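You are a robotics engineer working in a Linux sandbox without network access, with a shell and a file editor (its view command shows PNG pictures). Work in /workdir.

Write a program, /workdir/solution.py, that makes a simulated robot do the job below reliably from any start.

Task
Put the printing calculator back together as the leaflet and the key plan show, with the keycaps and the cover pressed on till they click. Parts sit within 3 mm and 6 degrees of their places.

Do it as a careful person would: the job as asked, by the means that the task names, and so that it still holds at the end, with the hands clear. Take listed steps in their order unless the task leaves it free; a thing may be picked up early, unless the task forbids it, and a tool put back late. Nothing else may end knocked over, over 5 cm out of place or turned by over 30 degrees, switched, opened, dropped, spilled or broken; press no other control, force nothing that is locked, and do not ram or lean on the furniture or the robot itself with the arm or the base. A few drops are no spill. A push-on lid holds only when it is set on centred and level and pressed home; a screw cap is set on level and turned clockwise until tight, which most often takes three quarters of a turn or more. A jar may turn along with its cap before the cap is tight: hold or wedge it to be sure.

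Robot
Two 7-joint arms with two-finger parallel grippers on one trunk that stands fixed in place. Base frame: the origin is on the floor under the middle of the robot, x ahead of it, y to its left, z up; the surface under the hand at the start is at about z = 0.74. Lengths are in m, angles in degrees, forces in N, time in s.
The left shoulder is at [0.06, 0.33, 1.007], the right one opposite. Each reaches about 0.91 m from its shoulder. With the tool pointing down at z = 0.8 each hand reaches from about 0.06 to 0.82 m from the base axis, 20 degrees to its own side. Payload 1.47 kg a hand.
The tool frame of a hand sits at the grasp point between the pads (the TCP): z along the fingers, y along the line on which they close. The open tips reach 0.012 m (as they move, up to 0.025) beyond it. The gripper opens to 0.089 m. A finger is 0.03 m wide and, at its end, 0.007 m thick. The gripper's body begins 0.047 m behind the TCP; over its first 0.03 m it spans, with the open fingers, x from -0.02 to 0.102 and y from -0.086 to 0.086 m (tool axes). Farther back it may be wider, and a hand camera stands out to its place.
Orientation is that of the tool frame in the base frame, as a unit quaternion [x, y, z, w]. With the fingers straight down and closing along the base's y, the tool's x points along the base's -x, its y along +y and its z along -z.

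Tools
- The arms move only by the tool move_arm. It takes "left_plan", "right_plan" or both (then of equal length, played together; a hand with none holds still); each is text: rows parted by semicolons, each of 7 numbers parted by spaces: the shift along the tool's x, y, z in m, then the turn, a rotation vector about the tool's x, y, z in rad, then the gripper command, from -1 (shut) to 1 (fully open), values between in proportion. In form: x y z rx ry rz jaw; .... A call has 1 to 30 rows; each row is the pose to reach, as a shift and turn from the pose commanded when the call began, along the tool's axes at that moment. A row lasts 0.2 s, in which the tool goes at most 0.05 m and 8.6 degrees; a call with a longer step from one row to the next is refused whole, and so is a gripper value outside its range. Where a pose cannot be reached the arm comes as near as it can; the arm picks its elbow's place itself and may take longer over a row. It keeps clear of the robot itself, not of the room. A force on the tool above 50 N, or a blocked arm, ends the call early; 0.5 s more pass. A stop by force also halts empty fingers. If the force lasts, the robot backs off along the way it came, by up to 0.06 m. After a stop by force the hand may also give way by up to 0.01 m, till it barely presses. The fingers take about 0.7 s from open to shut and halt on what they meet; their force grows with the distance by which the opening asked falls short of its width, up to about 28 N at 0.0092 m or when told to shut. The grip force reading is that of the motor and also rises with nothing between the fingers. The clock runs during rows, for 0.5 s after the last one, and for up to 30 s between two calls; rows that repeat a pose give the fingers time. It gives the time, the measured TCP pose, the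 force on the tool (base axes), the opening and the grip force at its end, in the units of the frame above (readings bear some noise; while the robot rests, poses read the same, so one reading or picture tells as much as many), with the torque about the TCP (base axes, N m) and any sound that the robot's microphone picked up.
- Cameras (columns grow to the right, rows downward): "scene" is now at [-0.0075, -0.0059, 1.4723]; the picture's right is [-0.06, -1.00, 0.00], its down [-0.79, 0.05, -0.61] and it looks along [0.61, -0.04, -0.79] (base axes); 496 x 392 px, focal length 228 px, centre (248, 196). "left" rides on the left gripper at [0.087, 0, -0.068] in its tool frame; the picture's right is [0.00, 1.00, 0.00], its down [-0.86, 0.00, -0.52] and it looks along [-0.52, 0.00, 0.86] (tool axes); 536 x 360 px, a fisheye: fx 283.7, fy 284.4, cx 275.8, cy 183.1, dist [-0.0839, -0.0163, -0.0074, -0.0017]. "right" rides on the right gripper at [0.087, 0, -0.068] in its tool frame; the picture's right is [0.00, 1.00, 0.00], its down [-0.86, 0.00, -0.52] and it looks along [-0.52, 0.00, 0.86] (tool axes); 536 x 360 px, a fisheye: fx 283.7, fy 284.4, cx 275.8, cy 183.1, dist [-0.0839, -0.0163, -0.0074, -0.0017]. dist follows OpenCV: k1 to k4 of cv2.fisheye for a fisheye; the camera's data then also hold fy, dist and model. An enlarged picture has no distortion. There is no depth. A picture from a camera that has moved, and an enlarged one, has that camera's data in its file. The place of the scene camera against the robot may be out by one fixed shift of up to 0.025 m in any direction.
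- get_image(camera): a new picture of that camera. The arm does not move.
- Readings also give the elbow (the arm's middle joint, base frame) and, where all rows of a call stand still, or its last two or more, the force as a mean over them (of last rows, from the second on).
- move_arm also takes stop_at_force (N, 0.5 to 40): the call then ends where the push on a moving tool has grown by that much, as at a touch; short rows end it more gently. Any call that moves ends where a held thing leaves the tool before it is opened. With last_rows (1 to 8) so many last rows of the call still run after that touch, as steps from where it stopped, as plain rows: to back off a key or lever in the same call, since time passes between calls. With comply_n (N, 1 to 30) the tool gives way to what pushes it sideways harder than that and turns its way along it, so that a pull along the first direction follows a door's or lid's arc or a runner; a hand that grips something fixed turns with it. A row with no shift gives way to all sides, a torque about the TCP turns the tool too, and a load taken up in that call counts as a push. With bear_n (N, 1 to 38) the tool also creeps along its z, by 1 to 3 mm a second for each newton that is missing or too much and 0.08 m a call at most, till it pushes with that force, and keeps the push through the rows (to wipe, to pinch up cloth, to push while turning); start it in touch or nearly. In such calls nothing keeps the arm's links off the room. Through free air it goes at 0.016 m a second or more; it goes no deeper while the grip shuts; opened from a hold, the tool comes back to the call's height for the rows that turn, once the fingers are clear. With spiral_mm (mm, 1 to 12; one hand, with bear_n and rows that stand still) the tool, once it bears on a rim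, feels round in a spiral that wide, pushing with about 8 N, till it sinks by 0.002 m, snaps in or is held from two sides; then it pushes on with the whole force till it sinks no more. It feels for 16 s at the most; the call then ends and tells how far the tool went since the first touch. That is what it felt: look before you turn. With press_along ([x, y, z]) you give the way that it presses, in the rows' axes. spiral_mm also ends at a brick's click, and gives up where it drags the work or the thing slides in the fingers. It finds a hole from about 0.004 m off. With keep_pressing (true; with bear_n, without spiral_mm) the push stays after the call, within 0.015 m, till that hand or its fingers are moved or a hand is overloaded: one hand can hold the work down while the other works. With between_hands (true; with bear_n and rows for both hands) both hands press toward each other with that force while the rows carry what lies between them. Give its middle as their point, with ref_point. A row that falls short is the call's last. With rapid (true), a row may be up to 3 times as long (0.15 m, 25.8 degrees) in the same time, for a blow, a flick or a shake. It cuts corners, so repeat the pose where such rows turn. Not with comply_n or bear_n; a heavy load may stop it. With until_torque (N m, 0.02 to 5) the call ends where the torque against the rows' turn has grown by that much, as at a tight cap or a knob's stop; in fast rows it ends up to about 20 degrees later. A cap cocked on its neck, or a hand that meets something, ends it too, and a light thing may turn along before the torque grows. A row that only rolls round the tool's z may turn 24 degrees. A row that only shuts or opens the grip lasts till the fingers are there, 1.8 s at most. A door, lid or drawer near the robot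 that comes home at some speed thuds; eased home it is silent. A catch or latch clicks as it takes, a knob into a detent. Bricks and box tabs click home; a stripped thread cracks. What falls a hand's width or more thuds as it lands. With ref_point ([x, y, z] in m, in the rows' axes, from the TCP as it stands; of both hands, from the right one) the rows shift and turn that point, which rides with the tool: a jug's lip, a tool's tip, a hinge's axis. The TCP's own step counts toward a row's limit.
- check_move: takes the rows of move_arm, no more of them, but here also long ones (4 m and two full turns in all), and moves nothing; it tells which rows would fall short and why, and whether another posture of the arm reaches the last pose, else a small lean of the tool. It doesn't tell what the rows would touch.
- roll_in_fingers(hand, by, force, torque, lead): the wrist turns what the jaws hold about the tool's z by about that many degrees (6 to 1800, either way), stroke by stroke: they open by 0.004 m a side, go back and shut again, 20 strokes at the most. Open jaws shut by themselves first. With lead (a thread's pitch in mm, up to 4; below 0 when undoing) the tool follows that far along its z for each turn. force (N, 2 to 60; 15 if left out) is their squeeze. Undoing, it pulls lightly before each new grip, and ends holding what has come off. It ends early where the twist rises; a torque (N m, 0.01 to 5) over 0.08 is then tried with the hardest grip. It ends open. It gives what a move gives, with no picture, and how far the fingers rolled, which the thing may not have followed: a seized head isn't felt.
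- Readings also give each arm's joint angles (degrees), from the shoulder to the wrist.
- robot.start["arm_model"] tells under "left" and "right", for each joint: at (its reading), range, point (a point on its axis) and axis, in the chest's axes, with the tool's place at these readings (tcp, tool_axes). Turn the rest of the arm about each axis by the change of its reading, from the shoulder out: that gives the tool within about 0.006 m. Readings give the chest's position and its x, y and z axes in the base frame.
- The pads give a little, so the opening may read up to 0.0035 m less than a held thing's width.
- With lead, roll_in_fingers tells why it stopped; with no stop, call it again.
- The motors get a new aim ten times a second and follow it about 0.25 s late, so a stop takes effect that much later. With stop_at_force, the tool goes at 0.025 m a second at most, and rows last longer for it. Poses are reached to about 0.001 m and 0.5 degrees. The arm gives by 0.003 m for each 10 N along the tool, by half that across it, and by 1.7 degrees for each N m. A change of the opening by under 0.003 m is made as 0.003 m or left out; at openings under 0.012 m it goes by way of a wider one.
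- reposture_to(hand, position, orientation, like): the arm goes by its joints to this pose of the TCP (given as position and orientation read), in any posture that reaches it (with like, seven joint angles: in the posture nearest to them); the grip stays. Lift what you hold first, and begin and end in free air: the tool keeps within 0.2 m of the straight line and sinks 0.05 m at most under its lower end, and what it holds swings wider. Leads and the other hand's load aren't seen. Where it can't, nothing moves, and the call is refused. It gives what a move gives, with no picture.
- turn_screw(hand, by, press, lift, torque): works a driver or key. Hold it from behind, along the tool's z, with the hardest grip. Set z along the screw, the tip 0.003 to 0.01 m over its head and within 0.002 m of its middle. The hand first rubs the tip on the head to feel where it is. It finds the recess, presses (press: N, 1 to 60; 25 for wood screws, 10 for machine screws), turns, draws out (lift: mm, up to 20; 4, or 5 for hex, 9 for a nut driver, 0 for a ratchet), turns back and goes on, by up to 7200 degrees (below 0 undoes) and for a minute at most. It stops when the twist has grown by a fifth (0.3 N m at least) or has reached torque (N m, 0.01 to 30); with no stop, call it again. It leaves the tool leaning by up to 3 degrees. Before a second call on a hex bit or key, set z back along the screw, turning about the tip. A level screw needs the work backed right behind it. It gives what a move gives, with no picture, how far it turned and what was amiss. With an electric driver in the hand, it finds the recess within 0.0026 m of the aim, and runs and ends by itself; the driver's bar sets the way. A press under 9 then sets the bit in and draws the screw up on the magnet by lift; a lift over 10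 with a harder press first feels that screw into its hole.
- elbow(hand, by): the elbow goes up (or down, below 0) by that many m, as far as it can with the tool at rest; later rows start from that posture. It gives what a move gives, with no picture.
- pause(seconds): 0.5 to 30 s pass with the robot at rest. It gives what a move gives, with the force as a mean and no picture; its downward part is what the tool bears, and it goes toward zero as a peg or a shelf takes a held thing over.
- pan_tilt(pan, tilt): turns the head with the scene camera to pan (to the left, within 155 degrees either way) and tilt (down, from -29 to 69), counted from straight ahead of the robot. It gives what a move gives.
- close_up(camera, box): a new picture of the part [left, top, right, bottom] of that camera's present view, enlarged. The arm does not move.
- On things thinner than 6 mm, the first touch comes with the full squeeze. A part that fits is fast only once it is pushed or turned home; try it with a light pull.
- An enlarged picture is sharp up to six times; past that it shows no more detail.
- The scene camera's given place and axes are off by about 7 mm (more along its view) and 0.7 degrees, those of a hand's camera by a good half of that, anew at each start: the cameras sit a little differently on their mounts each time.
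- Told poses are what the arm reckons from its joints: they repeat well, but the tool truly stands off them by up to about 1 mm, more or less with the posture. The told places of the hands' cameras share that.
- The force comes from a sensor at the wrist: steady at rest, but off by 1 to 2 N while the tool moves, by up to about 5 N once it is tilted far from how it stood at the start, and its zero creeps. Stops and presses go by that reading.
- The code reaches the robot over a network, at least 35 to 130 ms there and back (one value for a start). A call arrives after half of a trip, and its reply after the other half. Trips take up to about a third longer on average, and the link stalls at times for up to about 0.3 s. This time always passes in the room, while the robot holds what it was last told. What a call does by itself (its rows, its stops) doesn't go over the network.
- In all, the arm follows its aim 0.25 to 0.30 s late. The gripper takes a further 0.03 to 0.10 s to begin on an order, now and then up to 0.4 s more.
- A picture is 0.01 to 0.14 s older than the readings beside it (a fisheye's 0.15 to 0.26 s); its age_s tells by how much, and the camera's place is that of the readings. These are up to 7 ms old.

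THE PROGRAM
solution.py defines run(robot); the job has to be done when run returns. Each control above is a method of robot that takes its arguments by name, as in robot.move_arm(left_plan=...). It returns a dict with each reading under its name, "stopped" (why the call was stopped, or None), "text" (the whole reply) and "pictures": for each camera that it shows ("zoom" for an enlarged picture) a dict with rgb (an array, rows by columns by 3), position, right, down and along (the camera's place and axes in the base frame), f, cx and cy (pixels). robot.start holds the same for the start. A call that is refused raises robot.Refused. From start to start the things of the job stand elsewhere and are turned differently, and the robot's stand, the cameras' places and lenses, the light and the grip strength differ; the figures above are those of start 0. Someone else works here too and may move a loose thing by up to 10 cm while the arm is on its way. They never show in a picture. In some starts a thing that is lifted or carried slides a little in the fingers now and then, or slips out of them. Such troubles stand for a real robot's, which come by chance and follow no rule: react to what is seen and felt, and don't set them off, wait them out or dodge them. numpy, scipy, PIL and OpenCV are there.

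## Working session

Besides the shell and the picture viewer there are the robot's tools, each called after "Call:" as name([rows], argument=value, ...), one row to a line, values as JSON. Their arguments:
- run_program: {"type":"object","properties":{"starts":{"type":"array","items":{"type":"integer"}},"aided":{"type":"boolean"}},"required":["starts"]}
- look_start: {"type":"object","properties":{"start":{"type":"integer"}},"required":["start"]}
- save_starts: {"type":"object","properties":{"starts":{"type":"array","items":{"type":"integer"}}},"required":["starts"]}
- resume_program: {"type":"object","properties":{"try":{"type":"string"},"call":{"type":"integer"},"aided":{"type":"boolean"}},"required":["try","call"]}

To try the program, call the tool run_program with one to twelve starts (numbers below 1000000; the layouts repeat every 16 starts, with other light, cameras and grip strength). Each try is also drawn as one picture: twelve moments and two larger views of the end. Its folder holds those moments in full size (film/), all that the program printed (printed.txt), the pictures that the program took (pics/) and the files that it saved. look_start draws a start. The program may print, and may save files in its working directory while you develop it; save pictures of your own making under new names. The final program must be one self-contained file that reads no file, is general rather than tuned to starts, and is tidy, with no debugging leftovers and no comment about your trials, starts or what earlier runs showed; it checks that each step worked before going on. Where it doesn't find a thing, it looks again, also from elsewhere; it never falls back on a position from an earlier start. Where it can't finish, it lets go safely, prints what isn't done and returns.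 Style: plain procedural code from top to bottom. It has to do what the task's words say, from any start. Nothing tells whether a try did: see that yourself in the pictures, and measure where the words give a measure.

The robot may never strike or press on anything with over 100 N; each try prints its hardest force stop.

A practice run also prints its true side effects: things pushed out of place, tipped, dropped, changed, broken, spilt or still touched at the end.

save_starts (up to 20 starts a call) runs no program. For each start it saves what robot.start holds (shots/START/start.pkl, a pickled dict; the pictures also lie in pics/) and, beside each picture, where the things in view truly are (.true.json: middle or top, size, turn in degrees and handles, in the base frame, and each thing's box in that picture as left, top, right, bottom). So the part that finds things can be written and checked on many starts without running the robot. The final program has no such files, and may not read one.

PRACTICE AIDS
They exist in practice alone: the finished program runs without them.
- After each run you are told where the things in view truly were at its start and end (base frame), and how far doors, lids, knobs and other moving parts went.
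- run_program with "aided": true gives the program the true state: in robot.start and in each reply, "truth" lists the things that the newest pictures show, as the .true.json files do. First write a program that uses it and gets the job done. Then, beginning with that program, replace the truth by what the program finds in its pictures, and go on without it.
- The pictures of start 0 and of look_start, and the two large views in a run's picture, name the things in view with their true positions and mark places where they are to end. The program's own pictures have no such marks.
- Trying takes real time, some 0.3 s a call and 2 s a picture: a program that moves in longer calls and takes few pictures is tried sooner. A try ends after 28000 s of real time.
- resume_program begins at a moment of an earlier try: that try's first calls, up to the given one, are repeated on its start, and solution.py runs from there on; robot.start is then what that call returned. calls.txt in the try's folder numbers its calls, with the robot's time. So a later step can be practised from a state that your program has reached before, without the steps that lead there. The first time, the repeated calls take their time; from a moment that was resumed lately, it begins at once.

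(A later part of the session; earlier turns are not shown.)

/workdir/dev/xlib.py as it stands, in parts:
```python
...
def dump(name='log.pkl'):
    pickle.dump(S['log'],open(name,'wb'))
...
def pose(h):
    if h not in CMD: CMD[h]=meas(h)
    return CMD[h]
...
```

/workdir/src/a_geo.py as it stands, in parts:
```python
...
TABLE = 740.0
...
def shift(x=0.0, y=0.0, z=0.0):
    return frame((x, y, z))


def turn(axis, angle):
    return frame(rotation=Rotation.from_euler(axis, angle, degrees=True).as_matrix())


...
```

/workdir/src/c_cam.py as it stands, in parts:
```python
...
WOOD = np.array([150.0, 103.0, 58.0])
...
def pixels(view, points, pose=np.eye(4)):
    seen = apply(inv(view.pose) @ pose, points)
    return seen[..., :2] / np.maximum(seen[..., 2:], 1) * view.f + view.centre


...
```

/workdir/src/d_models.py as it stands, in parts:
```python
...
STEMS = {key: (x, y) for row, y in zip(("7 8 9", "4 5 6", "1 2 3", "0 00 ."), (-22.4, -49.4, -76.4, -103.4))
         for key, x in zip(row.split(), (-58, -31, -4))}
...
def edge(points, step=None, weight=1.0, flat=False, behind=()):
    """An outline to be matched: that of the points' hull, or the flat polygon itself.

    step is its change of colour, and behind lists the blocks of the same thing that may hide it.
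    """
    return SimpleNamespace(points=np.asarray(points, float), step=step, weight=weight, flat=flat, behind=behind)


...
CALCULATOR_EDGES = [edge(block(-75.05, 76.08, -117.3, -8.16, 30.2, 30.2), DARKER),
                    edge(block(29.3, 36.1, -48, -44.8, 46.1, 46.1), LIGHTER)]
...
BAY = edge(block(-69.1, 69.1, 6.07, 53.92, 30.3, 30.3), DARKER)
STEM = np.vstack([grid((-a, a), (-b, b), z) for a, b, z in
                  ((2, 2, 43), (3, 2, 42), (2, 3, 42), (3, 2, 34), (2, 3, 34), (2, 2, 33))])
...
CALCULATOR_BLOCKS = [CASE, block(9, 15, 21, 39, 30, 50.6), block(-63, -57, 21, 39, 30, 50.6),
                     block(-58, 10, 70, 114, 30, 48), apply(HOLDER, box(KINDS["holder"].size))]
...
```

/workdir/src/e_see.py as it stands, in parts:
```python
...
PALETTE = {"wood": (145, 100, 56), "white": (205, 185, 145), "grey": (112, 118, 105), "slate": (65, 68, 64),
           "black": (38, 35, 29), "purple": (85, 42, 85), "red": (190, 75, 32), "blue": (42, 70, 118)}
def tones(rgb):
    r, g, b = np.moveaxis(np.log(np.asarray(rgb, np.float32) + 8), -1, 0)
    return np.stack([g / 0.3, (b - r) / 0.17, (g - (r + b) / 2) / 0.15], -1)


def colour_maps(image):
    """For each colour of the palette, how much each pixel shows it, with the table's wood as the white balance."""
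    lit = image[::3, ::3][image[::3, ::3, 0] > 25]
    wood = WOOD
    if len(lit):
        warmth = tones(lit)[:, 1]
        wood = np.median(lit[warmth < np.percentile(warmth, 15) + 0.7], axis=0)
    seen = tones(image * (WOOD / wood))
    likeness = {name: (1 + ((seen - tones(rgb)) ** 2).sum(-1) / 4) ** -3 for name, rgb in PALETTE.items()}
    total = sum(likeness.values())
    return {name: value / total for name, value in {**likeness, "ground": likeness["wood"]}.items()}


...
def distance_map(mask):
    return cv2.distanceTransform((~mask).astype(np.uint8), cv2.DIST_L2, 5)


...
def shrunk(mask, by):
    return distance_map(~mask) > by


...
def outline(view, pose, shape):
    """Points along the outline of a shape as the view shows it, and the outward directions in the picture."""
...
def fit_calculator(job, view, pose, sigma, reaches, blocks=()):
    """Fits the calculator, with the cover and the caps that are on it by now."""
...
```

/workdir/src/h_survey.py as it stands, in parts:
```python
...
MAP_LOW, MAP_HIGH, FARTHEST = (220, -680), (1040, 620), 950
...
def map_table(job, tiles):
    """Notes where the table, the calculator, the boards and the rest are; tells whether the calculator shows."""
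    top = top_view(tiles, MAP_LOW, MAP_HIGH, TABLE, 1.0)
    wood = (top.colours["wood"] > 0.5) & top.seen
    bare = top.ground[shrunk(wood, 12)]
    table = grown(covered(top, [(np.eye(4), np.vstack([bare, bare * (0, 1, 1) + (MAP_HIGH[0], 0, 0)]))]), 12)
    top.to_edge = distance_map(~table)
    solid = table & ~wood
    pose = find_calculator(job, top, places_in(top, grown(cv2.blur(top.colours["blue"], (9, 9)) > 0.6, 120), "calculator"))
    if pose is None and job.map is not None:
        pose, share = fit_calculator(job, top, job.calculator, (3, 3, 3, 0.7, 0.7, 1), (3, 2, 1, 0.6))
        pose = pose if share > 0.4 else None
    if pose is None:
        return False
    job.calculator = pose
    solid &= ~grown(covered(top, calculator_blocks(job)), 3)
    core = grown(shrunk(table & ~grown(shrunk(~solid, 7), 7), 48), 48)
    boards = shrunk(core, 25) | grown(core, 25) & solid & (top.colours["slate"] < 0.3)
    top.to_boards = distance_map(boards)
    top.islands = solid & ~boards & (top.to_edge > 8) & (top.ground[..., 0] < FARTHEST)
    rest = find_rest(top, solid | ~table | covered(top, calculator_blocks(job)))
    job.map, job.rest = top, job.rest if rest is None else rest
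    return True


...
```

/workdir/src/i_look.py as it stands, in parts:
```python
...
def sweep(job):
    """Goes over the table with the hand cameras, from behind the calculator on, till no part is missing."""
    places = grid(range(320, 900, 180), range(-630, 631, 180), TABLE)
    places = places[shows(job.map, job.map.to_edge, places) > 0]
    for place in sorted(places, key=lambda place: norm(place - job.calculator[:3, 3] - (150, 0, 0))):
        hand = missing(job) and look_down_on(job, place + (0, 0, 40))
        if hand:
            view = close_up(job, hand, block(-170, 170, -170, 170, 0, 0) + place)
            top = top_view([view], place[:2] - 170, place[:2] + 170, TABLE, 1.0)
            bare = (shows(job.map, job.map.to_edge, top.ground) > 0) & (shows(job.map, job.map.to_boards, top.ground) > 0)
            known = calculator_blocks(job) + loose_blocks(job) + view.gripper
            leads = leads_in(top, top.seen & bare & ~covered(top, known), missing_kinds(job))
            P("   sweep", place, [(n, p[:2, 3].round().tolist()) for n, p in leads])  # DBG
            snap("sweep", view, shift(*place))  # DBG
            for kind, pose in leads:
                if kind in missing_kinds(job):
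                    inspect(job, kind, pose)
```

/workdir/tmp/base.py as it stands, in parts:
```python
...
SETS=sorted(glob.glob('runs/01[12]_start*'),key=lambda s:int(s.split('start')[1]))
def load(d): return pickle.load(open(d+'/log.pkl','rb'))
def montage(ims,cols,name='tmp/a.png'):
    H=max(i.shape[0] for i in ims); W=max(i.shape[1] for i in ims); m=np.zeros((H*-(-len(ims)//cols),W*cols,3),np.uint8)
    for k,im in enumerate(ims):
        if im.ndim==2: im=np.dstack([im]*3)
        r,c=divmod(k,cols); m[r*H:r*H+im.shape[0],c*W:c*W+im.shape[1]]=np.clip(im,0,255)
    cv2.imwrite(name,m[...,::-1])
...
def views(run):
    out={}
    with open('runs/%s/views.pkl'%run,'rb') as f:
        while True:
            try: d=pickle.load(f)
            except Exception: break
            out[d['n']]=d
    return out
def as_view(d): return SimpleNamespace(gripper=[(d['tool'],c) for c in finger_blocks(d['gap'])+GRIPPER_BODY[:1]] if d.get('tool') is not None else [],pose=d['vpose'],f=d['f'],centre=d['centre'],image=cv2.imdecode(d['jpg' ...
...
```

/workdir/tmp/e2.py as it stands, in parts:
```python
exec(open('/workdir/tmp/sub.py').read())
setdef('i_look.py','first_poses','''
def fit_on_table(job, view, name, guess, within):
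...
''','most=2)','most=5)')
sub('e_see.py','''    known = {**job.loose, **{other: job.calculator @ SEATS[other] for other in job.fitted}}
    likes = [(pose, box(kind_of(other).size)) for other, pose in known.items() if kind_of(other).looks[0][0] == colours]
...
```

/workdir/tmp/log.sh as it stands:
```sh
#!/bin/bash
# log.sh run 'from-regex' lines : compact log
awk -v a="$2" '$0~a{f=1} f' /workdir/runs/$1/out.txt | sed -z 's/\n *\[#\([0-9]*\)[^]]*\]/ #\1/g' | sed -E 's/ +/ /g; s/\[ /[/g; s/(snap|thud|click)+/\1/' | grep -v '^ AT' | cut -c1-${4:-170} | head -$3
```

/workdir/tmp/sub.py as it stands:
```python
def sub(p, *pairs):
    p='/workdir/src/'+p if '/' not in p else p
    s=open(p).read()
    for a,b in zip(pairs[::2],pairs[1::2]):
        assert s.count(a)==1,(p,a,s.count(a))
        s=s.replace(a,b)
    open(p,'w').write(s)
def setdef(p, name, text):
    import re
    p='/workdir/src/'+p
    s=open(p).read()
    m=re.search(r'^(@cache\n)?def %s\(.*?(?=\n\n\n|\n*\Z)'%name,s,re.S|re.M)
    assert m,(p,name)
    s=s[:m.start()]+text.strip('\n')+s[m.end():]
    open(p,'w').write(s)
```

```bash
cd /workdir; tmp/log.sh 020_start59 '^loose' 90 220
```

```text
loose {'platen': [405.0, -367.0, 748.0, 118], 'roll': [473.0, -182.0, 765.0, 175], '7': [431.0, -57.0, 747.0, -120], '0': [427.0, -6.0, 748.0, -99], 'cartridge': [760.0, -195.0, 751.0, 87], 'cover': [773.0, -326.0, 756.0
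 plan 2 left cost 4.0 [-0.17 0. 25.69 -0. -160. -0. ] [608. -11.] [420. -18.] [600. 140. 747.5]
 spotted 0.9737764596939087
 located 2 1 share 0.97 [751.46 10.22 747.5 -0.02 0. 146.17] off [0.05 0.11 0.05] up [-0. -0. 1.] #18
 read 2 0.99 facing [0.95]
 down short 0.2 l t 343.3 err [-0.09 0.07 0.21] 0.09 F [-0.1, 0.1, 0.5] gap 0.026 q 
 shut l t 344.9 err [-0.09 0.07 0.41] 0.09 F [-0.4, 0.1, 0.4] gap 0.0181 q 
 lifted l t 347.9 err [-0.19 -0.13 -0.29] 0.09 F [-0.4, 0.1, 0.3] gap 0.0181 q 
 put down l t 354.2 err [-0.02 0.05 -0.2 ] 0.17 F [-0.2, 0.0, 0.3] gap 0.0181 q 
 set down l t 358.1 err [0.48 0.05 0.2 ] 0.17 F [-0.4, 0.2, 0.3] gap 0.0181 q 
 spotted 1.0076009035110474
 located 2 1 share 1.00 [599.88 139.92 747.62 -0.01 0.01 145.56] off [-0.12 -0.08 0.12] up [-0. 0. 1.] #19
 read 2 1.00 facing [0.95]
===== platen 0 361.5
 plan platen right cost 1.0 [0. -0. 20.04 -180. 0. 0. ] [271. -56.] [569. 62.] [628.02 -25.78 780.6 ]
 spotted 0.6906696557998657
 located platen 1 share 0.72 [404.31 -366.89 747.92 0. -0. 118.27] off [-0.45 0.31 -0.04] up [0. 0. 1.] #20
 down short 0.0 r t 379.6 err [-0.01 -0.21 0.04] 0.12 F [0.1, 0.4, 0.0] gap 0.0236 q 
 shut r t 381.2 err [0.09 -0.21 0.14] 0.12 F [0.3, 0.6, 0.1] gap 0.016 q 
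 lifted r t 384.4 err [0.19 -0.01 -0.06] 0.12 F [0.1, 0.5, -0.6] gap 0.016 q 
 arrived r t 392.5 err [-0.08 -0.07 -0.17] 0.20 F [0.0, 0.4, -0.3] gap 0.0156 q 
 held platen share 0.70 (0.0, 0.0) change [-2.36 -0.89 0.91 0. 1.43 -0.14] #21
 calc share 0.28 change [0.86 -2.5 -0.35 -0.01 0.04 -0.19] #22
 put down r t 402.1 err [0.03 -0.24 0.06] 0.27 F [-0.1, 0.4, -0.4] gap 0.0156 q 
 set down r t 406.4 err [0.53 -0.54 -0.04] 0.27 F [0.0, 0.5, -0.4] gap 0.0156 q 
 spotted 0.659630298614502
 located platen 1 share 0.70 [403.26 -367.76 747.84 -0. -0. -61.75] off [-1.04 -0.87 -0.08] up [0. 0. 1.] #23
 FAILED platen
===== platen 1 409.7
 calculator found 0.9287531806615776
 rest 0.40016165375709534
survey: kept ['cover', 'roll', 'cartridge', 'platen', '2', '1', '00', '8', '.', '3', '4', '5', '0', '6', '9', '7'] leads [] #24
 plan platen right cost 1.0 [-0. 0. 20.04 0. 180. 0. ] [269. -55.] [569. 62.] [627.98 -25.78 780.62]
 spotted 0.6718303561210632
 located platen 1 share 0.66 [403.11 -367.71 747.8 -0. -0. -61.69] off [-0.16 0.05 -0.05] up [0. -0. 1.] #25
 down short -0.2 r t 433.6 err [0.19 -0.49 -0.23] 0.11 F [-0.1, 0.4, -0.2] gap 0.0249 q 
 shut r t 435.1 err [0.09 -0.39 -0.03] 0.13 F [-0.4, 0.7, 0.3] gap 0.016 q 
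 lifted r t 438.1 err [-0.21 -0.19 0.07] 0.11 F [0.2, 0.5, -0.6] gap 0.016 q 
 arrived r t 447.1 err [0.11 0.07 -0.23] 0.11 F [-0.1, 0.3, -0.6] gap 0.0156 q 
 held platen share 0.71 (0.0, 0.0) change [0.31 -1.2 0.9 0. 1.37 -0.18] #26
 calc share 0.27 change [1.1 -2.6 -0.52 0.01 0.06 -0.17] #27
 put down r t 456.1 err [-0.76 -0.43 0.11] 0.09 F [0.0, 0.6, -0.6] gap 0.0156 q 
 set down r t 460.0 err [-0.26 -0.13 -0.29] 0.09 F [0.1, 0.6, -0.1] gap 0.0156 q 
 spotted 0.6640605926513672
 located platen 1 share 0.65 [401.1 -368.9 747.75 0. -0. 118.49] off [-2. -1.19 -0.05] up [0. -0. 1.] #28
 FAILED platen
===== platen 2 463.2
 calculator found 0.9291139240506329
 rest 0.3963414430618286
survey: kept ['cover', 'roll', 'cartridge', 'platen', '2', '1', '00', '.', '8', '4', '3', '5', '0', '6', '9', '7'] leads [] #29
 plan platen right cost 1.1 [-0. 0. 22.54 0. 180. 0. ] [267. -55.] [570. 62.] [628.07 -25.77 780.53]
 spotted 0.663752555847168
 located platen 1 share 0.63 [401.19 -368.67 747.69 0. -0. 118.51] off [0.09 0.23 -0.06] up [0. -0. 1.] #30
 down short -0.4 r t 487.4 err [-0.09 0.07 -0.43] 0.12 F [0.2, 0.6, -0.1] gap 0.0249 q 
 shut r t 488.9 err [-0.09 0.07 -0.33] 0.12 F [0.1, 0.3, 0.0] gap 0.016 q 
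 lifted r t 491.9 err [0.41 0.27 0.17] 0.05 F [-0.2, 0.4, -0.4] gap 0.016 q 
 arrived r t 500.2 err [0.13 0.27 -0.84] 0.11 F [0.1, 0.3, -0.6] gap 0.016 q 
 held platen share 0.89 (0.0, 0.0) change [-0.21 -1.14 0.65 0. 1.39 -0.26] #31
 calc share 0.28 change [1.01 -2.55 -0.3 -0.01 0.05 -0.16] #32
 put down r t 509.4 err [-0.03 -0.24 -0.14] 0.06 F [0.1, 0.6, -0.5] gap 0.016 q 
 set down r t 513.5 err [0.17 -0.34 -0.04] 0.06 F [0.0, 0.1, -0.4] gap 0.016 q 
 spotted 0.6493924260139465
 located platen 1 share 0.62 [399.66 -369.5 747.65 -0. 0. 118.78] off [-1.53 -0.83 -0.05] up [-0. 0. 1.] #33
 FAILED platen
===== platen 3 517.0
 calculator found 0.9338422391857506
 rest 0.4194490611553192
survey: kept ['cover', 'roll', 'cartridge', 'platen', '2', '1', '00', '8', '.', '3', '4', '5', '0', '6', '9', '7'] leads [] #34
 plan platen right cost 1.1 [0. -0. 22.54 -180. 0. 0. ] [266. -55.] [570. 62.] [628.04 -25.79 780.57]
 spotted 0.6467661261558533
 located platen 1 share 0.64 [399.88 -369.78 747.59 0. -0. 118.76] off [0.22 -0.27 -0.05] up [0. 0. 1.] #35
 down short 0.1 r t 541.2 err [0.22 -0.12 0.07] 0.19 F [0.1, 0.4, 0.1] gap 0.0249 q 
 shut r t 542.6 err [0.22 -0.12 0.07] 0.19 F [-0.1, 0.2, -0.3] gap 0.016 q 
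 lifted r t 545.7 err [-0.18 0.18 -0.33] 0.19 F [-0.1, 0.1, -0.8] gap 0.016 q 
 arrived r t 554.1 err [-0.01 -0.34 0.02] 0.31 F [0.0, -0.1, -0.8] gap 0.016 q 
 held platen share 0.87 (0.0, 0.0) change [0.07 -1.25 1.08 -0. 1.58 -0.22] #36
 calc share 0.28 change [1. -2.43 -0.55 0.01 0.02 -0.17] #37
 put down r t 563.3 err [-0.54 -0.42 -0.06] 0.27 F [0.2, 0.2, -0.7] gap 0.016 q 
 set down r t 567.4 err [-0.34 0.48 1.44] 0.13 F [-0.7, 0.5, 2.1] gap 0.016 q 
 spotted 0.6140181422233582
 located platen 1 share 0.61 [397.52 -370.15 747.54 -0. -0. -61.01] off [-2.36 -0.38 -0.05] up [0. -0. 1.] #38
 FAILED platen
===== platen 4 570.7
 calculator found 0.9411764705882353
 rest 0.39395222067832947
survey: kept ['cover', 'roll', 'cartridge', 'platen', '2', '1', '00', '.', '8', '3', '4', '5', '0', '6', '9', '7'] leads [] #39
 plan platen right cost 1.8 [12. -0. 22.54 -180. 0. 0. ] [271. -53.] [575. 61.] [627.96 -25.78 780.66]
 spotted 0.6101409792900085
 located platen 1 share 0.80 [397.57 -369.79 745.65 -1.12 -1.91 -61.21] off [0.05 0.37 -1.89] up [0.04 0. 1. ] #40
 down short -0.2 r t 597.6 err [-0.15 0.07 -0.21] 0.36 F [0.0, 0.2, -0.1] gap 0.0249 q 
```

```bash
cd /workdir; dmesg 2>&1 | tail -20 | cut -c1-200; for s in 54 56 58 61 63 64; do echo == $s; ls -la --time-style=full-iso runs/020_start$s | grep -E 'out.txt|printed' | cut -c25-; tail -2 runs/020_start$s/out.txt | cut -c1-150; cat runs/020_start$s/printed.txt | tail -3; done; head -30 runs/020_start59/out.txt | cut -c1-220; cat tmp/v.py; python tmp/v.py 2 600 020_start59:21,22
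```

```text
bash: line 120: dmesg: command not found
== 54
t    5220 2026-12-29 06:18:52.449514845 +0000 out.txt
t       0 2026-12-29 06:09:55.161937071 +0000 printed.txt
loose {'roll': [543.0, -226.0, 765.0, 20], '9': [665.0, -174.0, 747.0, -99], '00': [636.0, -122.0, 748.0, 89], '2': [677.0, -8.0, 747.0, 147], 'cartri
draw near [-168.84    0.      0.  ] ['00', '2', '4', '8', '0', '9']
== 56
t   3426 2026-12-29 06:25:27.957529300 +0000 out.txt
t      0 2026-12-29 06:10:12.305495834 +0000 printed.txt
      [#11 locate cap]
   read 1 0.99 facing [1.]
== 58
t   3064 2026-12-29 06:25:27.929529299 +0000 out.txt
t      0 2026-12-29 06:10:20.305496126 +0000 printed.txt
      [#11 locate cartridge]
   spotted 0.7827219367027283
== 61
t    5076 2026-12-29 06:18:52.353514841 +0000 out.txt
t       0 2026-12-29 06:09:39.256203049 +0000 printed.txt
   read . 0.99 facing [0.92]
loose {'roll': [429.0, -528.0, 765.0, 160], 'cover': [604.0, -335.0, 756.0, 170], 'cartridge': [680.0, -245.0, 751.0, 94], '7': [663.0, -25.0, 748.0, 
== 63
t   2290 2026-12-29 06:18:13.726649254 +0000 out.txt
t      0 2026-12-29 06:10:22.796751204 +0000 printed.txt
   located platen 1 share 0.78 [720.56 -95.25 747.93   0.    -0.    24.6 ] off [-1.44 -1.25 -0.07] up [ 0. -0.  1.]
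      [#5 locate platen]
== 64
t  2035 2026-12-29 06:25:30.841529406 +0000 out.txt
t     0 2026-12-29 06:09:36.511873403 +0000 printed.txt
   calculator found 0.9428571428571428
   rest 0.43835175037384033
   calculator found 0.9006024096385542
   rest 0.34547585248947144
   calculator found 0.9770642201834863
   calculator found 0.9474548440065681
   calculator found 0.937007874015748
   calculator found 0.8674033149171271
   calculator found 0.808695652173913
   calculator found 0.8937728937728938
calibrated left 54 6 [  2.49   3.15  -4.43  -0.04   0.13  -0.1  596.37 -50.47 -90.22  -0.12] 1.7304293008924059 [0.9  0.99 0.73 0.45 0.43 0.55]
   calculator found 0.8315629742033384
   calculator found 0.8874734607218684
   calculator found 0.7437888198757764
   calculator found 0.8660194174757282
   calculator found 0.8970331588132635
   calculator found 0.8417132216014898
calibrated right 50 6 [ -1.1    1.61  -1.5    0.16   0.03   0.12 595.56 -50.02 -89.88   0.04] 0.7554607424309742 [0.26 0.46 0.36 0.31 0.26 0.34]
   calculator found 0.9497716894977168
scene sees (array([604.85, -50.7 , 723.03,  -0.5 ,   0.87, -89.82]), array([604.39, -50.61, 723.38,  -0.62,   1.  , -89.81]))
scene mount [ -4.27  11.63 -18.5    0.87   0.22  -0.1 ]
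   calculator found 0.9312977099236641
   rest 0.4088674485683441
survey: kept [] leads [('cover', [772.0, -320.0]), ('roll', [475.0, -180.0]), ('cartridge', [758.0, -192.0]), ('platen', [404.0, -364.0]), ('cap', [666.0, 193.0]), ('cap', [598.0, 258.0]), ('cap', [448.0, 146.0]), ('cap'
      [#1 map]
   spotted 0.7274545431137085
   located platen 1 share 0.85 [ 404.75 -367.2   747.97   -0.      0.    117.76] off [ 0.75 -3.2  -0.03] up [-0.  0.  1.]
      [#2 locate platen]
   spotted 1.014397144317627
   located roll 1 share 1.00 [ 473.24 -181.91  764.67    0.01   -0.    175.27] off [-1.76 -1.91  0.67] up [ 0. -0.  1.]
      [#3 locate roll]
   spotted 1.0320923328399658
# v.py cols size run:n,n,n run:n ...
exec(open('/workdir/tmp/base.py').read())
ims=[]
for a in sys.argv[3:]:
    r,ns=a.split(':'); V=views(r); ims+=[overlay(V[int(n)],int(sys.argv[2])) for n in ns.split(',')]
montage(ims,int(sys.argv[1]))
```

View /workdir/tmp/a.png

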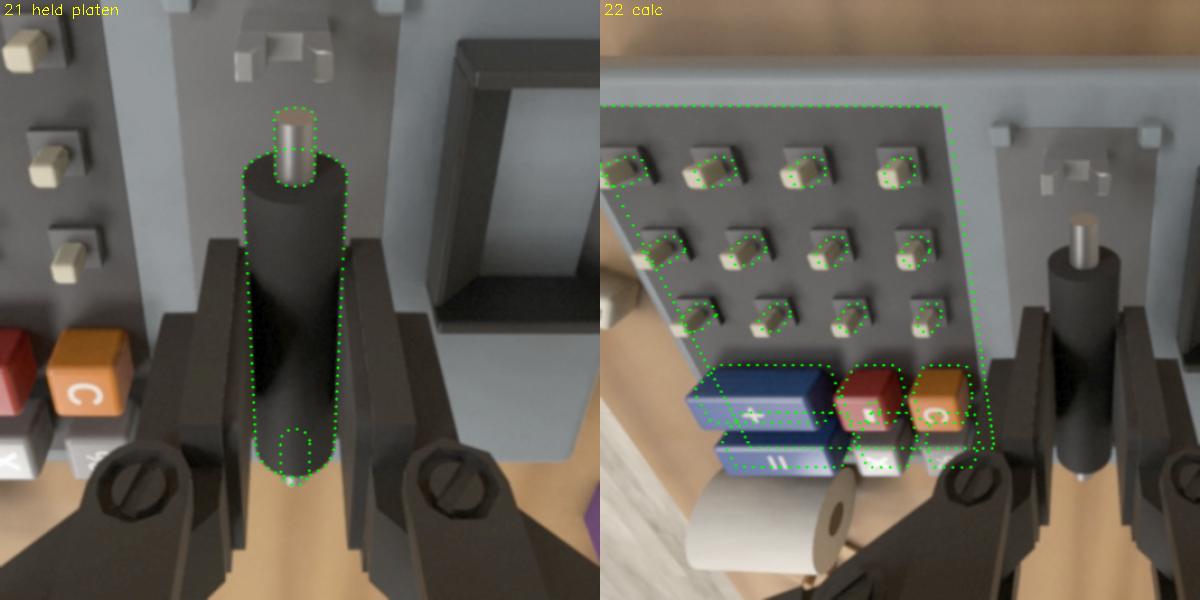

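View /workdir/tmp/a.png

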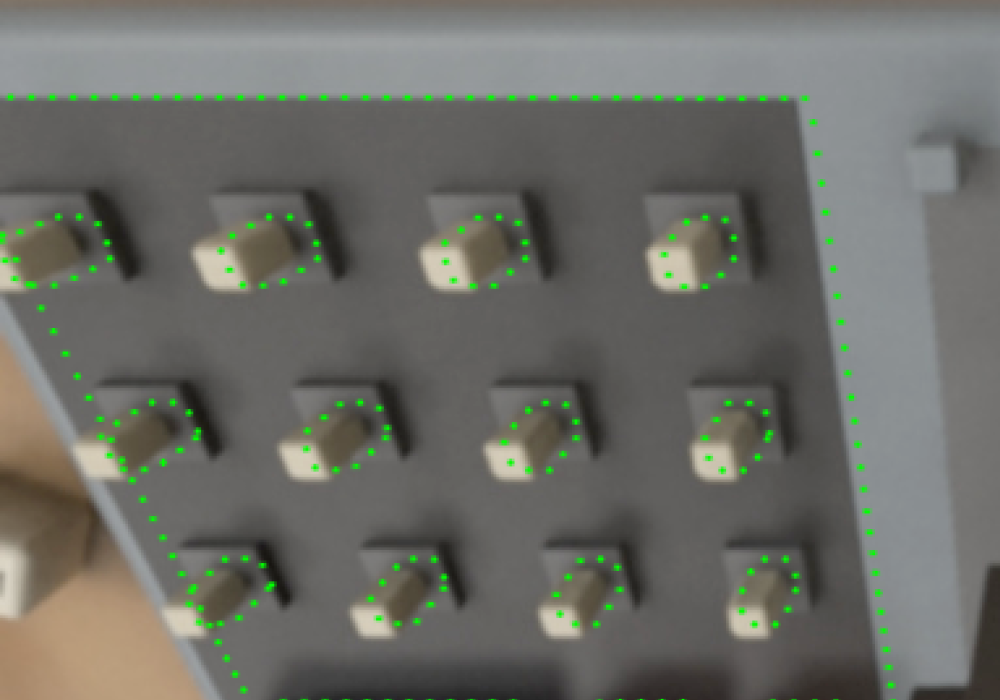

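```bash
cd /workdir; for d in runs/016_* runs/019_* runs/020_*; do echo -n "${d:5} "; grep -m1 'calc share' $d/out.txt | cut -c14-90 | tr '\n' ' '; grep 'calibrated right' $d/out.txt | head -1 | cut -c22-80; done | sed -E 's/ +/ /g'; cat > tmp/c3.py <<'EOF'
exec(open('/workdir/tmp/base.py').read())
V=views('020_start59'); d=V[22]; v=as_view(d)
job=SimpleNamespace(calculator=d['pose'],fitted=[],loose={},rest=None,map=None)
p,s=fit_calculator(job,v,d['pose'],(3,3,2,.3,.3,1),(4,2,1,.6,.4))
ims=[]
for n in (21,22):
    v=as_view(V[n]); im=np.clip(255*(v.image/255)**0.7,0,255).astype(np.uint8).copy(); im=cv2.resize(im,None,fx=1.4,fy=1.4,interpolation=cv2.INTER_CUBIC)
    for s in CALCULATOR_EDGES+[BAY]+[edge(STEM+(x,y,0)) for x,y in STEMS.values()]+[edge(c) for c in CALCULATOR_BLOCKS[1:3]]:
        q,_=outline(v,p,s)
        for a in pixels(v,q,p)[::1]*1.4: cv2.circle(im,tuple((np.clip(a,-999,9999)*16-8).astype(int)),12,(0,255,0),-1,16,4)
    ims.append(im); print(V[n]['f'],V[n]['centre'],V[n]['vpose'][:3,3])
montage(ims,2)
EOF
python tmp/c3.py
```

```text
016_start28 0.78 change [-0.53 3.48 -1.26 0.09 0.03 -0.3 ] [ -1.32 2.39 -0.08 0.08 -0.52 -0.16 591.88 -74.77 -
016_start29 0.87 change [ 0.06 0.06 -0.05 -0.06 0.08 -0.09] [ -0.71 -1.92 0.98 -0.05 0.08 0.22 454.52 -60.06 
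016_start30 0.77 change [ 0.09 -1.16 -0.17 0.24 0.12 0.03] [ -1.65 -3.64 -1.54 0.07 -0.18 -0.04 584.05 -57.72 -
016_start31 0.66 change [ 0.24 0.53 0.91 -0.09 0.02 0.16] [ 1.04 -2.83 3.41 -0.26 0.08 0.17 541.25 
016_start32 0.73 change [ 0.06 -0.22 0.47 0.02 -0.11 0.02] [ 1.54 -0.85 -1.25 0.3 0.32 -0.02 546.29 2.04 -
016_start33 0.82 change [ 0.02 0.21 -0.4 -0.07 -0.08 -0.14] [ -1.05 -0.2 -3.76 0.22 0.48 0.02 595.86 -
016_start34 0.78 change [ 0.79 -1.22 0.55 0.12 -0.12 -0.18] [ -4.22 1.54 -6.15 -0.11 0.1 0.12 604.97 -11.27 -
016_start35 0.74 change [-0.34 0.3 -0.25 0. -0.05 0.05] [ -3.84 -1.04 -2.15 0.02 -0.07 -0.23 648.82 63.72 -
016_start36 0.82 change [ 0.15 1.38 -0.23 -0.02 0. 0.08] [ 0.63 1.82 -0.57 0.05 0.08 -0.25 696.45 -70.95 -
016_start37 0.76 change [ 0.14 0.38 -1.02 0.11 -0.1 -0.07] [ 2.53 1.26 -3.83 0.15 -0.07 -0.06 586.31 -
016_start38 0.85 change [-1.01 0.14 -0.45 0. 0.01 0.01] [ -1.17 0.72 5.48 -0.02 -0.01 -0.15 807.4 -29.18 1
016_start42 0.88 change [ 0.63 1.55 1.5 0.01 -0.03 -0.02] [ -1.24 1.01 -2.58 -0.09 0.06 0.07 528.37 -
019_start46 0.78 change [ 0.16 0.79 -0.83 0.12 0.01 -0.02] [ -0.8 0.97 1.37 0.03 0.12 0.02 583.48 -57.35 -
019_start47 0.75 change [-0.56 -0.29 -0.11 0.04 0.09 0.02] [ 4.47 -0.17 1.43 0.05 -0.02 -0.23 542.04 
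019_start48 0.72 change [-0.13 -0.09 -0.59 0.05 -0.02 -0.02] [ -3.06 2.58 -5.97 0.14 -0.29 -0.24 547.13 -0.48 -
019_start49 0.69 change [-0.36 0.25 -0.52 0.14 -0.14 -0.1 ] [ 4.55 -1.68 2.8 0.2 0.11 -0.15 596.24 -
019_start50 0.76 change [ 0.12 0.44 -0.23 0. 0.02 -0.09] [ -2.27 -1.03 0.16 -0.16 -0.31 -0.08 601.27 -12.52 -
019_start51 0.80 change [ 0.16 -1.01 -0.66 0. -0.15 0.02] [ -4.3 0.96 -3.92 -0.07 0.09 0.29 649.06 62.14 -
019_start52 0.83 change [-0.05 0.8 -0.84 0.18 -0. -0.08] [ 2.85 -0.11 2.47 0.11 0.13 0.12 700.38 -71.43 -
019_start53 0.75 change [ 0.38 0.22 -0.59 0.11 -0.05 -0.02] [ -2.86 -1.28 -4.9 -0.26 -0.17 -0.27 585.28 -
020_start54 [ 0.8 -2.29 -7.57 0.31 -0.12 -0.05 806.94 -28.81 1
020_start55 0.72 change [-0.62 -0.21 0.91 -0.06 -0.15 -0.01] [ 4.42 -3.55 2.41 0.01 0.2 0.11 517.1 -60.6 -
020_start56 [ -1.49 -3.92 9.41 -0.18 -0.1 -0.19 557.8 -75.09 -
020_start57 0.71 change [-0.04 0.92 -1.09 0.17 -0.08 -0.09] [ -1. 0.26 1.51 -0.03 0.15 0.1 486.32 -16.29 -
020_start58 [ 2.78 -0.84 -2.05 -0.01 0.33 -0.35 528.84 -
020_start59 0.28 change [ 0.86 -2.5 -0.35 -0.01 0.04 -0.19] [ -1.1 1.61 -1.5 0.16 0.03 0.12 595.56 -50.02 -
020_start60 [ 2.43 4.09 -4.26 0.23 0.34 0.17 595.4 -73.72 -
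020_start61 [ 1.04 -3.24 0.63 -0.2 0.02 0.18 454.63 -57.87 
020_start62 0.77 change [ 0.39 -0.47 -0.12 0.03 -0.08 -0.03] [ -3.16 -4. 3.53 0.4 -0.2 -0.01 513.3 -82.81 -
020_start63 [ -2.38 -0.48 -7.19 -0.17 0.11 -0.21 539.45 
020_start64 [ -4.43 -0.07 6.51 0.15 0.04 -0.33 526.35 -23.54 -
020_start65 0.75 change [ 0.3 1.23 -1.86 0.2 0.05 -0.01] [ -1.96 1.7 6.17 -0.09 -0.01 -0. 596.47 -
620.2 [259.  148.4] [626.31  59.69 910.42]
437.7 [429.3 227.8] [626.31  59.79 910.62]
```

View /workdir/tmp/a.png

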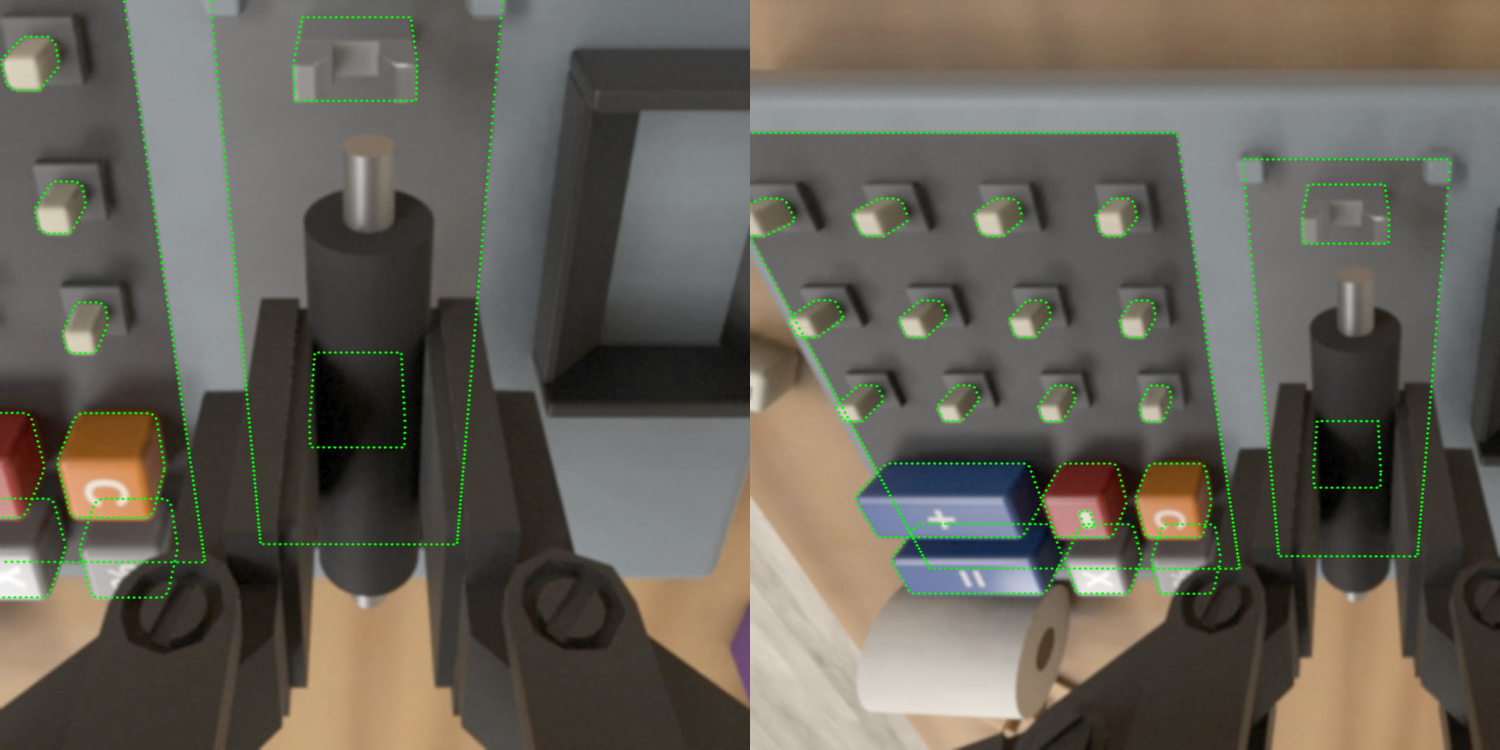

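```bash
cd /workdir; python - <<'EOF'
exec(open('/workdir/tmp/base.py').read())
L=load(SETS[0]); out=[]
for e in L:
    print(e[0],[type(x).__name__ for x in e[1:]],end='; ')
    for x in e[1:]:
        if isinstance(x,dict) and 'zoom' in x.get('pictures',{}) and x['pictures']['zoom']['position'][2]>1.4: out.append(x['pictures']['zoom'])
print(len(out),out[0]['rgb'].shape); pickle.dump(out,open('tmp/tiles.pkl','wb'))
EOF
python tmp/mem.py
```

```text
scene ['dict']; tile ['dict']; tile ['dict']; tile ['dict']; tile ['dict']; tile ['dict']; tile ['dict']; hand ['tuple']; hand ['tuple']; hand ['tuple']; hand ['tuple']; hand ['tuple']; hand ['tuple']; hand ['tuple']; hand ['tuple']; hand ['tuple']; hand ['tuple']; hand ['tuple']; hand ['tuple']; hand ['tuple']; hand ['tuple']; hand ['tuple']; hand ['tuple']; hand ['tuple']; Traceback (most recent call last):
  File "<stdin>", line 7, in <module>
IndexError: list index out of range
Traceback (most recent call last):
  File "/workdir/tmp/mem.py", line 5, in <module>
    L=load(SETS[0]); pics=[e[1]['pictures']['zoom'] for e in L if 'zoom' in e[1].get('pictures',{})]; print([e[0] for e in L])
                                                                            ^^^^^^^^
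AttributeError: 'tuple' object has no attribute 'get'
```

```bash
cd /workdir; python - <<'EOF'
exec(open('/workdir/tmp/base.py').read())
L=load(SETS[0]); out=[e[1] for e in L if e[0]=='tile']
print(out[0].keys(), out[0]['rgb'].shape); pickle.dump(out,open('tmp/tiles.pkl','wb'))
EOF
python tmp/mem.py
```

```text
dict_keys(['position', 'right', 'down', 'along', 'f', 'cx', 'cy', 'age_s', 'rgb']) (392, 496, 3)
import 6 tiles 112 MB peak 109 now 0.0 s
  colour_maps 295 MB peak 295 now 0.8 s
  top_view 295 MB peak 279 now 0.8 s
  places_in 342 MB peak 316 now 1.0 s
  spot 342 MB peak 316 now 1.5 s
   calculator found 0.9734748010610079
  find_calculator 342 MB peak 316 now 1.6 s
  places_in 342 MB peak 317 now 1.8 s
  spot 342 MB peak 317 now 2.9 s
   rest 0.34169504046440125
  find_rest 342 MB peak 317 now 2.9 s
map 342 MB peak 317 now 2.9 s
  colour_maps 387 MB peak 387 now 3.5 s
  top_view 387 MB peak 387 now 3.5 s
  places_in 440 MB peak 387 now 3.7 s
  spot 440 MB peak 387 now 4.2 s
   calculator found 0.9734748010610079
  find_calculator 440 MB peak 387 now 4.3 s
  places_in 440 MB peak 387 now 4.4 s
  spot 440 MB peak 387 now 5.6 s
   rest 0.34169504046440125
  find_rest 440 MB peak 387 now 5.6 s
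map 440 MB peak 350 now 5.6 s
  places_in 440 MB peak 350 now 5.6 s
  spot 440 MB peak 350 now 6.7 s
  places_in 440 MB peak 350 now 6.7 s
  spot 440 MB peak 350 now 6.9 s
  places_in 440 MB peak 351 now 6.9 s
  spot 440 MB peak 351 now 7.2 s
  places_in 440 MB peak 351 now 7.2 s
  spot 440 MB peak 351 now 7.6 s
  places_in 440 MB peak 351 now 7.6 s
  spot 440 MB peak 351 now 7.7 s
16
leads 440 MB peak 351 now 7.7 s
{'image': (dtype('float32'), 12), 'seen': (dtype('bool'), 1), 'ground': (dtype('float32'), 4), 'to_edge': (dtype('float32'), 4), 'to_boards': (dtype('float32'), 4), 'islands': (dtype('bool'), 1), 'wood': (dtype('float32'), 4), 'white': (dtype('float32'), 4), 'grey': (dtype('float32'), 4), 'slate': (dtype('float32'), 4), 'black': (dtype('float32'), 4), 'purple': (dtype('float32'), 4), 'red': (dtype('float32'), 4), 'blue': (dtype('float32'), 4), 'shade': (dtype('float32'), 4)}
```

```bash
cd /workdir; cat > tmp/e3.py <<'EOF'
exec(open('/workdir/tmp/sub.py').read())
setdef('c_cam.py','top_view','''
def projection(view):
    """The matrix that takes a direction from the camera to its column and row in the view's image."""
    return np.c_[np.eye(3, 2) * view.f, (*view.centre - 0.5, 1)] @ view.pose[:3, :3].T


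def top_view(views, low, high):
    """The views, all taken from one point, redrawn as one that looks straight down on a rectangle of the table.

    Each of its pixels spans a millimetre; ground tells where they lie.
    """
    eye = views[0].pose[:3, 3]
    x, y = np.meshgrid(np.float32(np.arange(low[0], high[0]) + 0.5), np.float32(np.arange(high[1], low[1], -1) - 0.5))
    top = SimpleNamespace(pose=shift(*eye) @ turn("x", 180), f=eye[2] - TABLE, gripper=views[0].gripper,
                          centre=np.array([eye[0] - low[0], high[1] - eye[1]]),
                          ground=np.dstack([x, y, np.full_like(x, TABLE)]), image=np.zeros((*x.shape, 3), np.float32))
    best = np.zeros_like(x)
    for view in views:
        warp = projection(top) @ inv(projection(view))
        border = np.pad(np.zeros(np.subtract(view.image.shape[:2], 2), bool), 1, constant_values=True)
        inside = cv2.warpPerspective(distance_map(border), warp, x.shape[::-1])
        blurred = cv2.GaussianBlur(view.image, (0, 0), 0.4 * view.f / norm(eye - (x.mean(), y.mean(), TABLE)))
        np.copyto(top.image, cv2.warpPerspective(blurred, warp, x.shape[::-1]), where=(inside > best)[..., None])
        best = np.maximum(best, inside)
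    top.seen, top.colours = best > 0, colour_maps(top.image)
    return top
''')
sub('e_see.py','''    likeness = {name: (1 + ((seen - tones(rgb)) ** 2).sum(-1) / 4) ** -3 for name, rgb in PALETTE.items()}
    total = sum(likeness.values())
    return {name: value / total for name, value in {**likeness, "ground": likeness["wood"]}.items()}
''','''    likeness = np.array([(1 + ((seen - tones(rgb)) ** 2).sum(-1) / 4) ** -3 for rgb in PALETTE.values()])
    likeness /= likeness.sum(0)
    return dict(zip(PALETTE, likeness), ground=likeness[0])
''','seen = tones(image * (WOOD / wood))','seen = tones(image * np.float32(WOOD / wood))')
sub('h_survey.py','top_view(tiles, MAP_LOW, MAP_HIGH, TABLE, 1.0)','top_view(tiles, MAP_LOW, MAP_HIGH)',
'bare = top.ground[shrunk(wood, 12)]','bare = top.ground[shrunk(wood, 12)][::7]')
sub('i_look.py','place[:2] + 170, TABLE, 1.0)','place[:2] + 170)')
EOF
python tmp/e3.py; python tmp/mem.py
```

```text
import 6 tiles 112 MB peak 109 now 0.0 s
  colour_maps 263 MB peak 194 now 0.4 s
  top_view 263 MB peak 186 now 0.4 s
  places_in 263 MB peak 194 now 0.5 s
  spot 263 MB peak 208 now 1.0 s
   calculator found 0.9734748010610079
  find_calculator 263 MB peak 209 now 1.1 s
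  places_in 263 MB peak 225 now 1.2 s
  spot 263 MB peak 229 now 2.4 s
   rest 0.341695636510849
  find_rest 263 MB peak 229 now 2.4 s
map 263 MB peak 229 now 2.4 s
  colour_maps 340 MB peak 271 now 2.8 s
  top_view 340 MB peak 271 now 2.8 s
  places_in 340 MB peak 272 now 2.8 s
  spot 340 MB peak 282 now 3.2 s
   calculator found 0.9734748010610079
  find_calculator 340 MB peak 282 now 3.4 s
  places_in 340 MB peak 297 now 3.5 s
  spot 340 MB peak 301 now 4.6 s
   rest 0.341695636510849
  find_rest 340 MB peak 301 now 4.6 s
map 340 MB peak 244 now 4.6 s
  places_in 340 MB peak 244 now 4.6 s
  spot 340 MB peak 244 now 5.9 s
  places_in 340 MB peak 244 now 5.9 s
  spot 340 MB peak 244 now 6.1 s
  places_in 340 MB peak 221 now 6.2 s
  spot 340 MB peak 221 now 6.5 s
  places_in 340 MB peak 227 now 6.5 s
  spot 340 MB peak 227 now 6.9 s
  places_in 340 MB peak 221 now 6.9 s
  spot 340 MB peak 221 now 7.0 s
16
leads 340 MB peak 221 now 7.1 s
{'ground': (dtype('float32'), 4), 'image': (dtype('float32'), 12), 'seen': (dtype('bool'), 1), 'to_edge': (dtype('float32'), 4), 'to_boards': (dtype('float32'), 4), 'islands': (dtype('bool'), 1), 'wood': (dtype('float32'), 4), 'white': (dtype('float32'), 4), 'grey': (dtype('float32'), 4), 'slate': (dtype('float32'), 4), 'black': (dtype('float32'), 4), 'purple': (dtype('float32'), 4), 'red': (dtype('float32'), 4), 'blue': (dtype('float32'), 4), 'shade': (dtype('float32'), 4)}
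```

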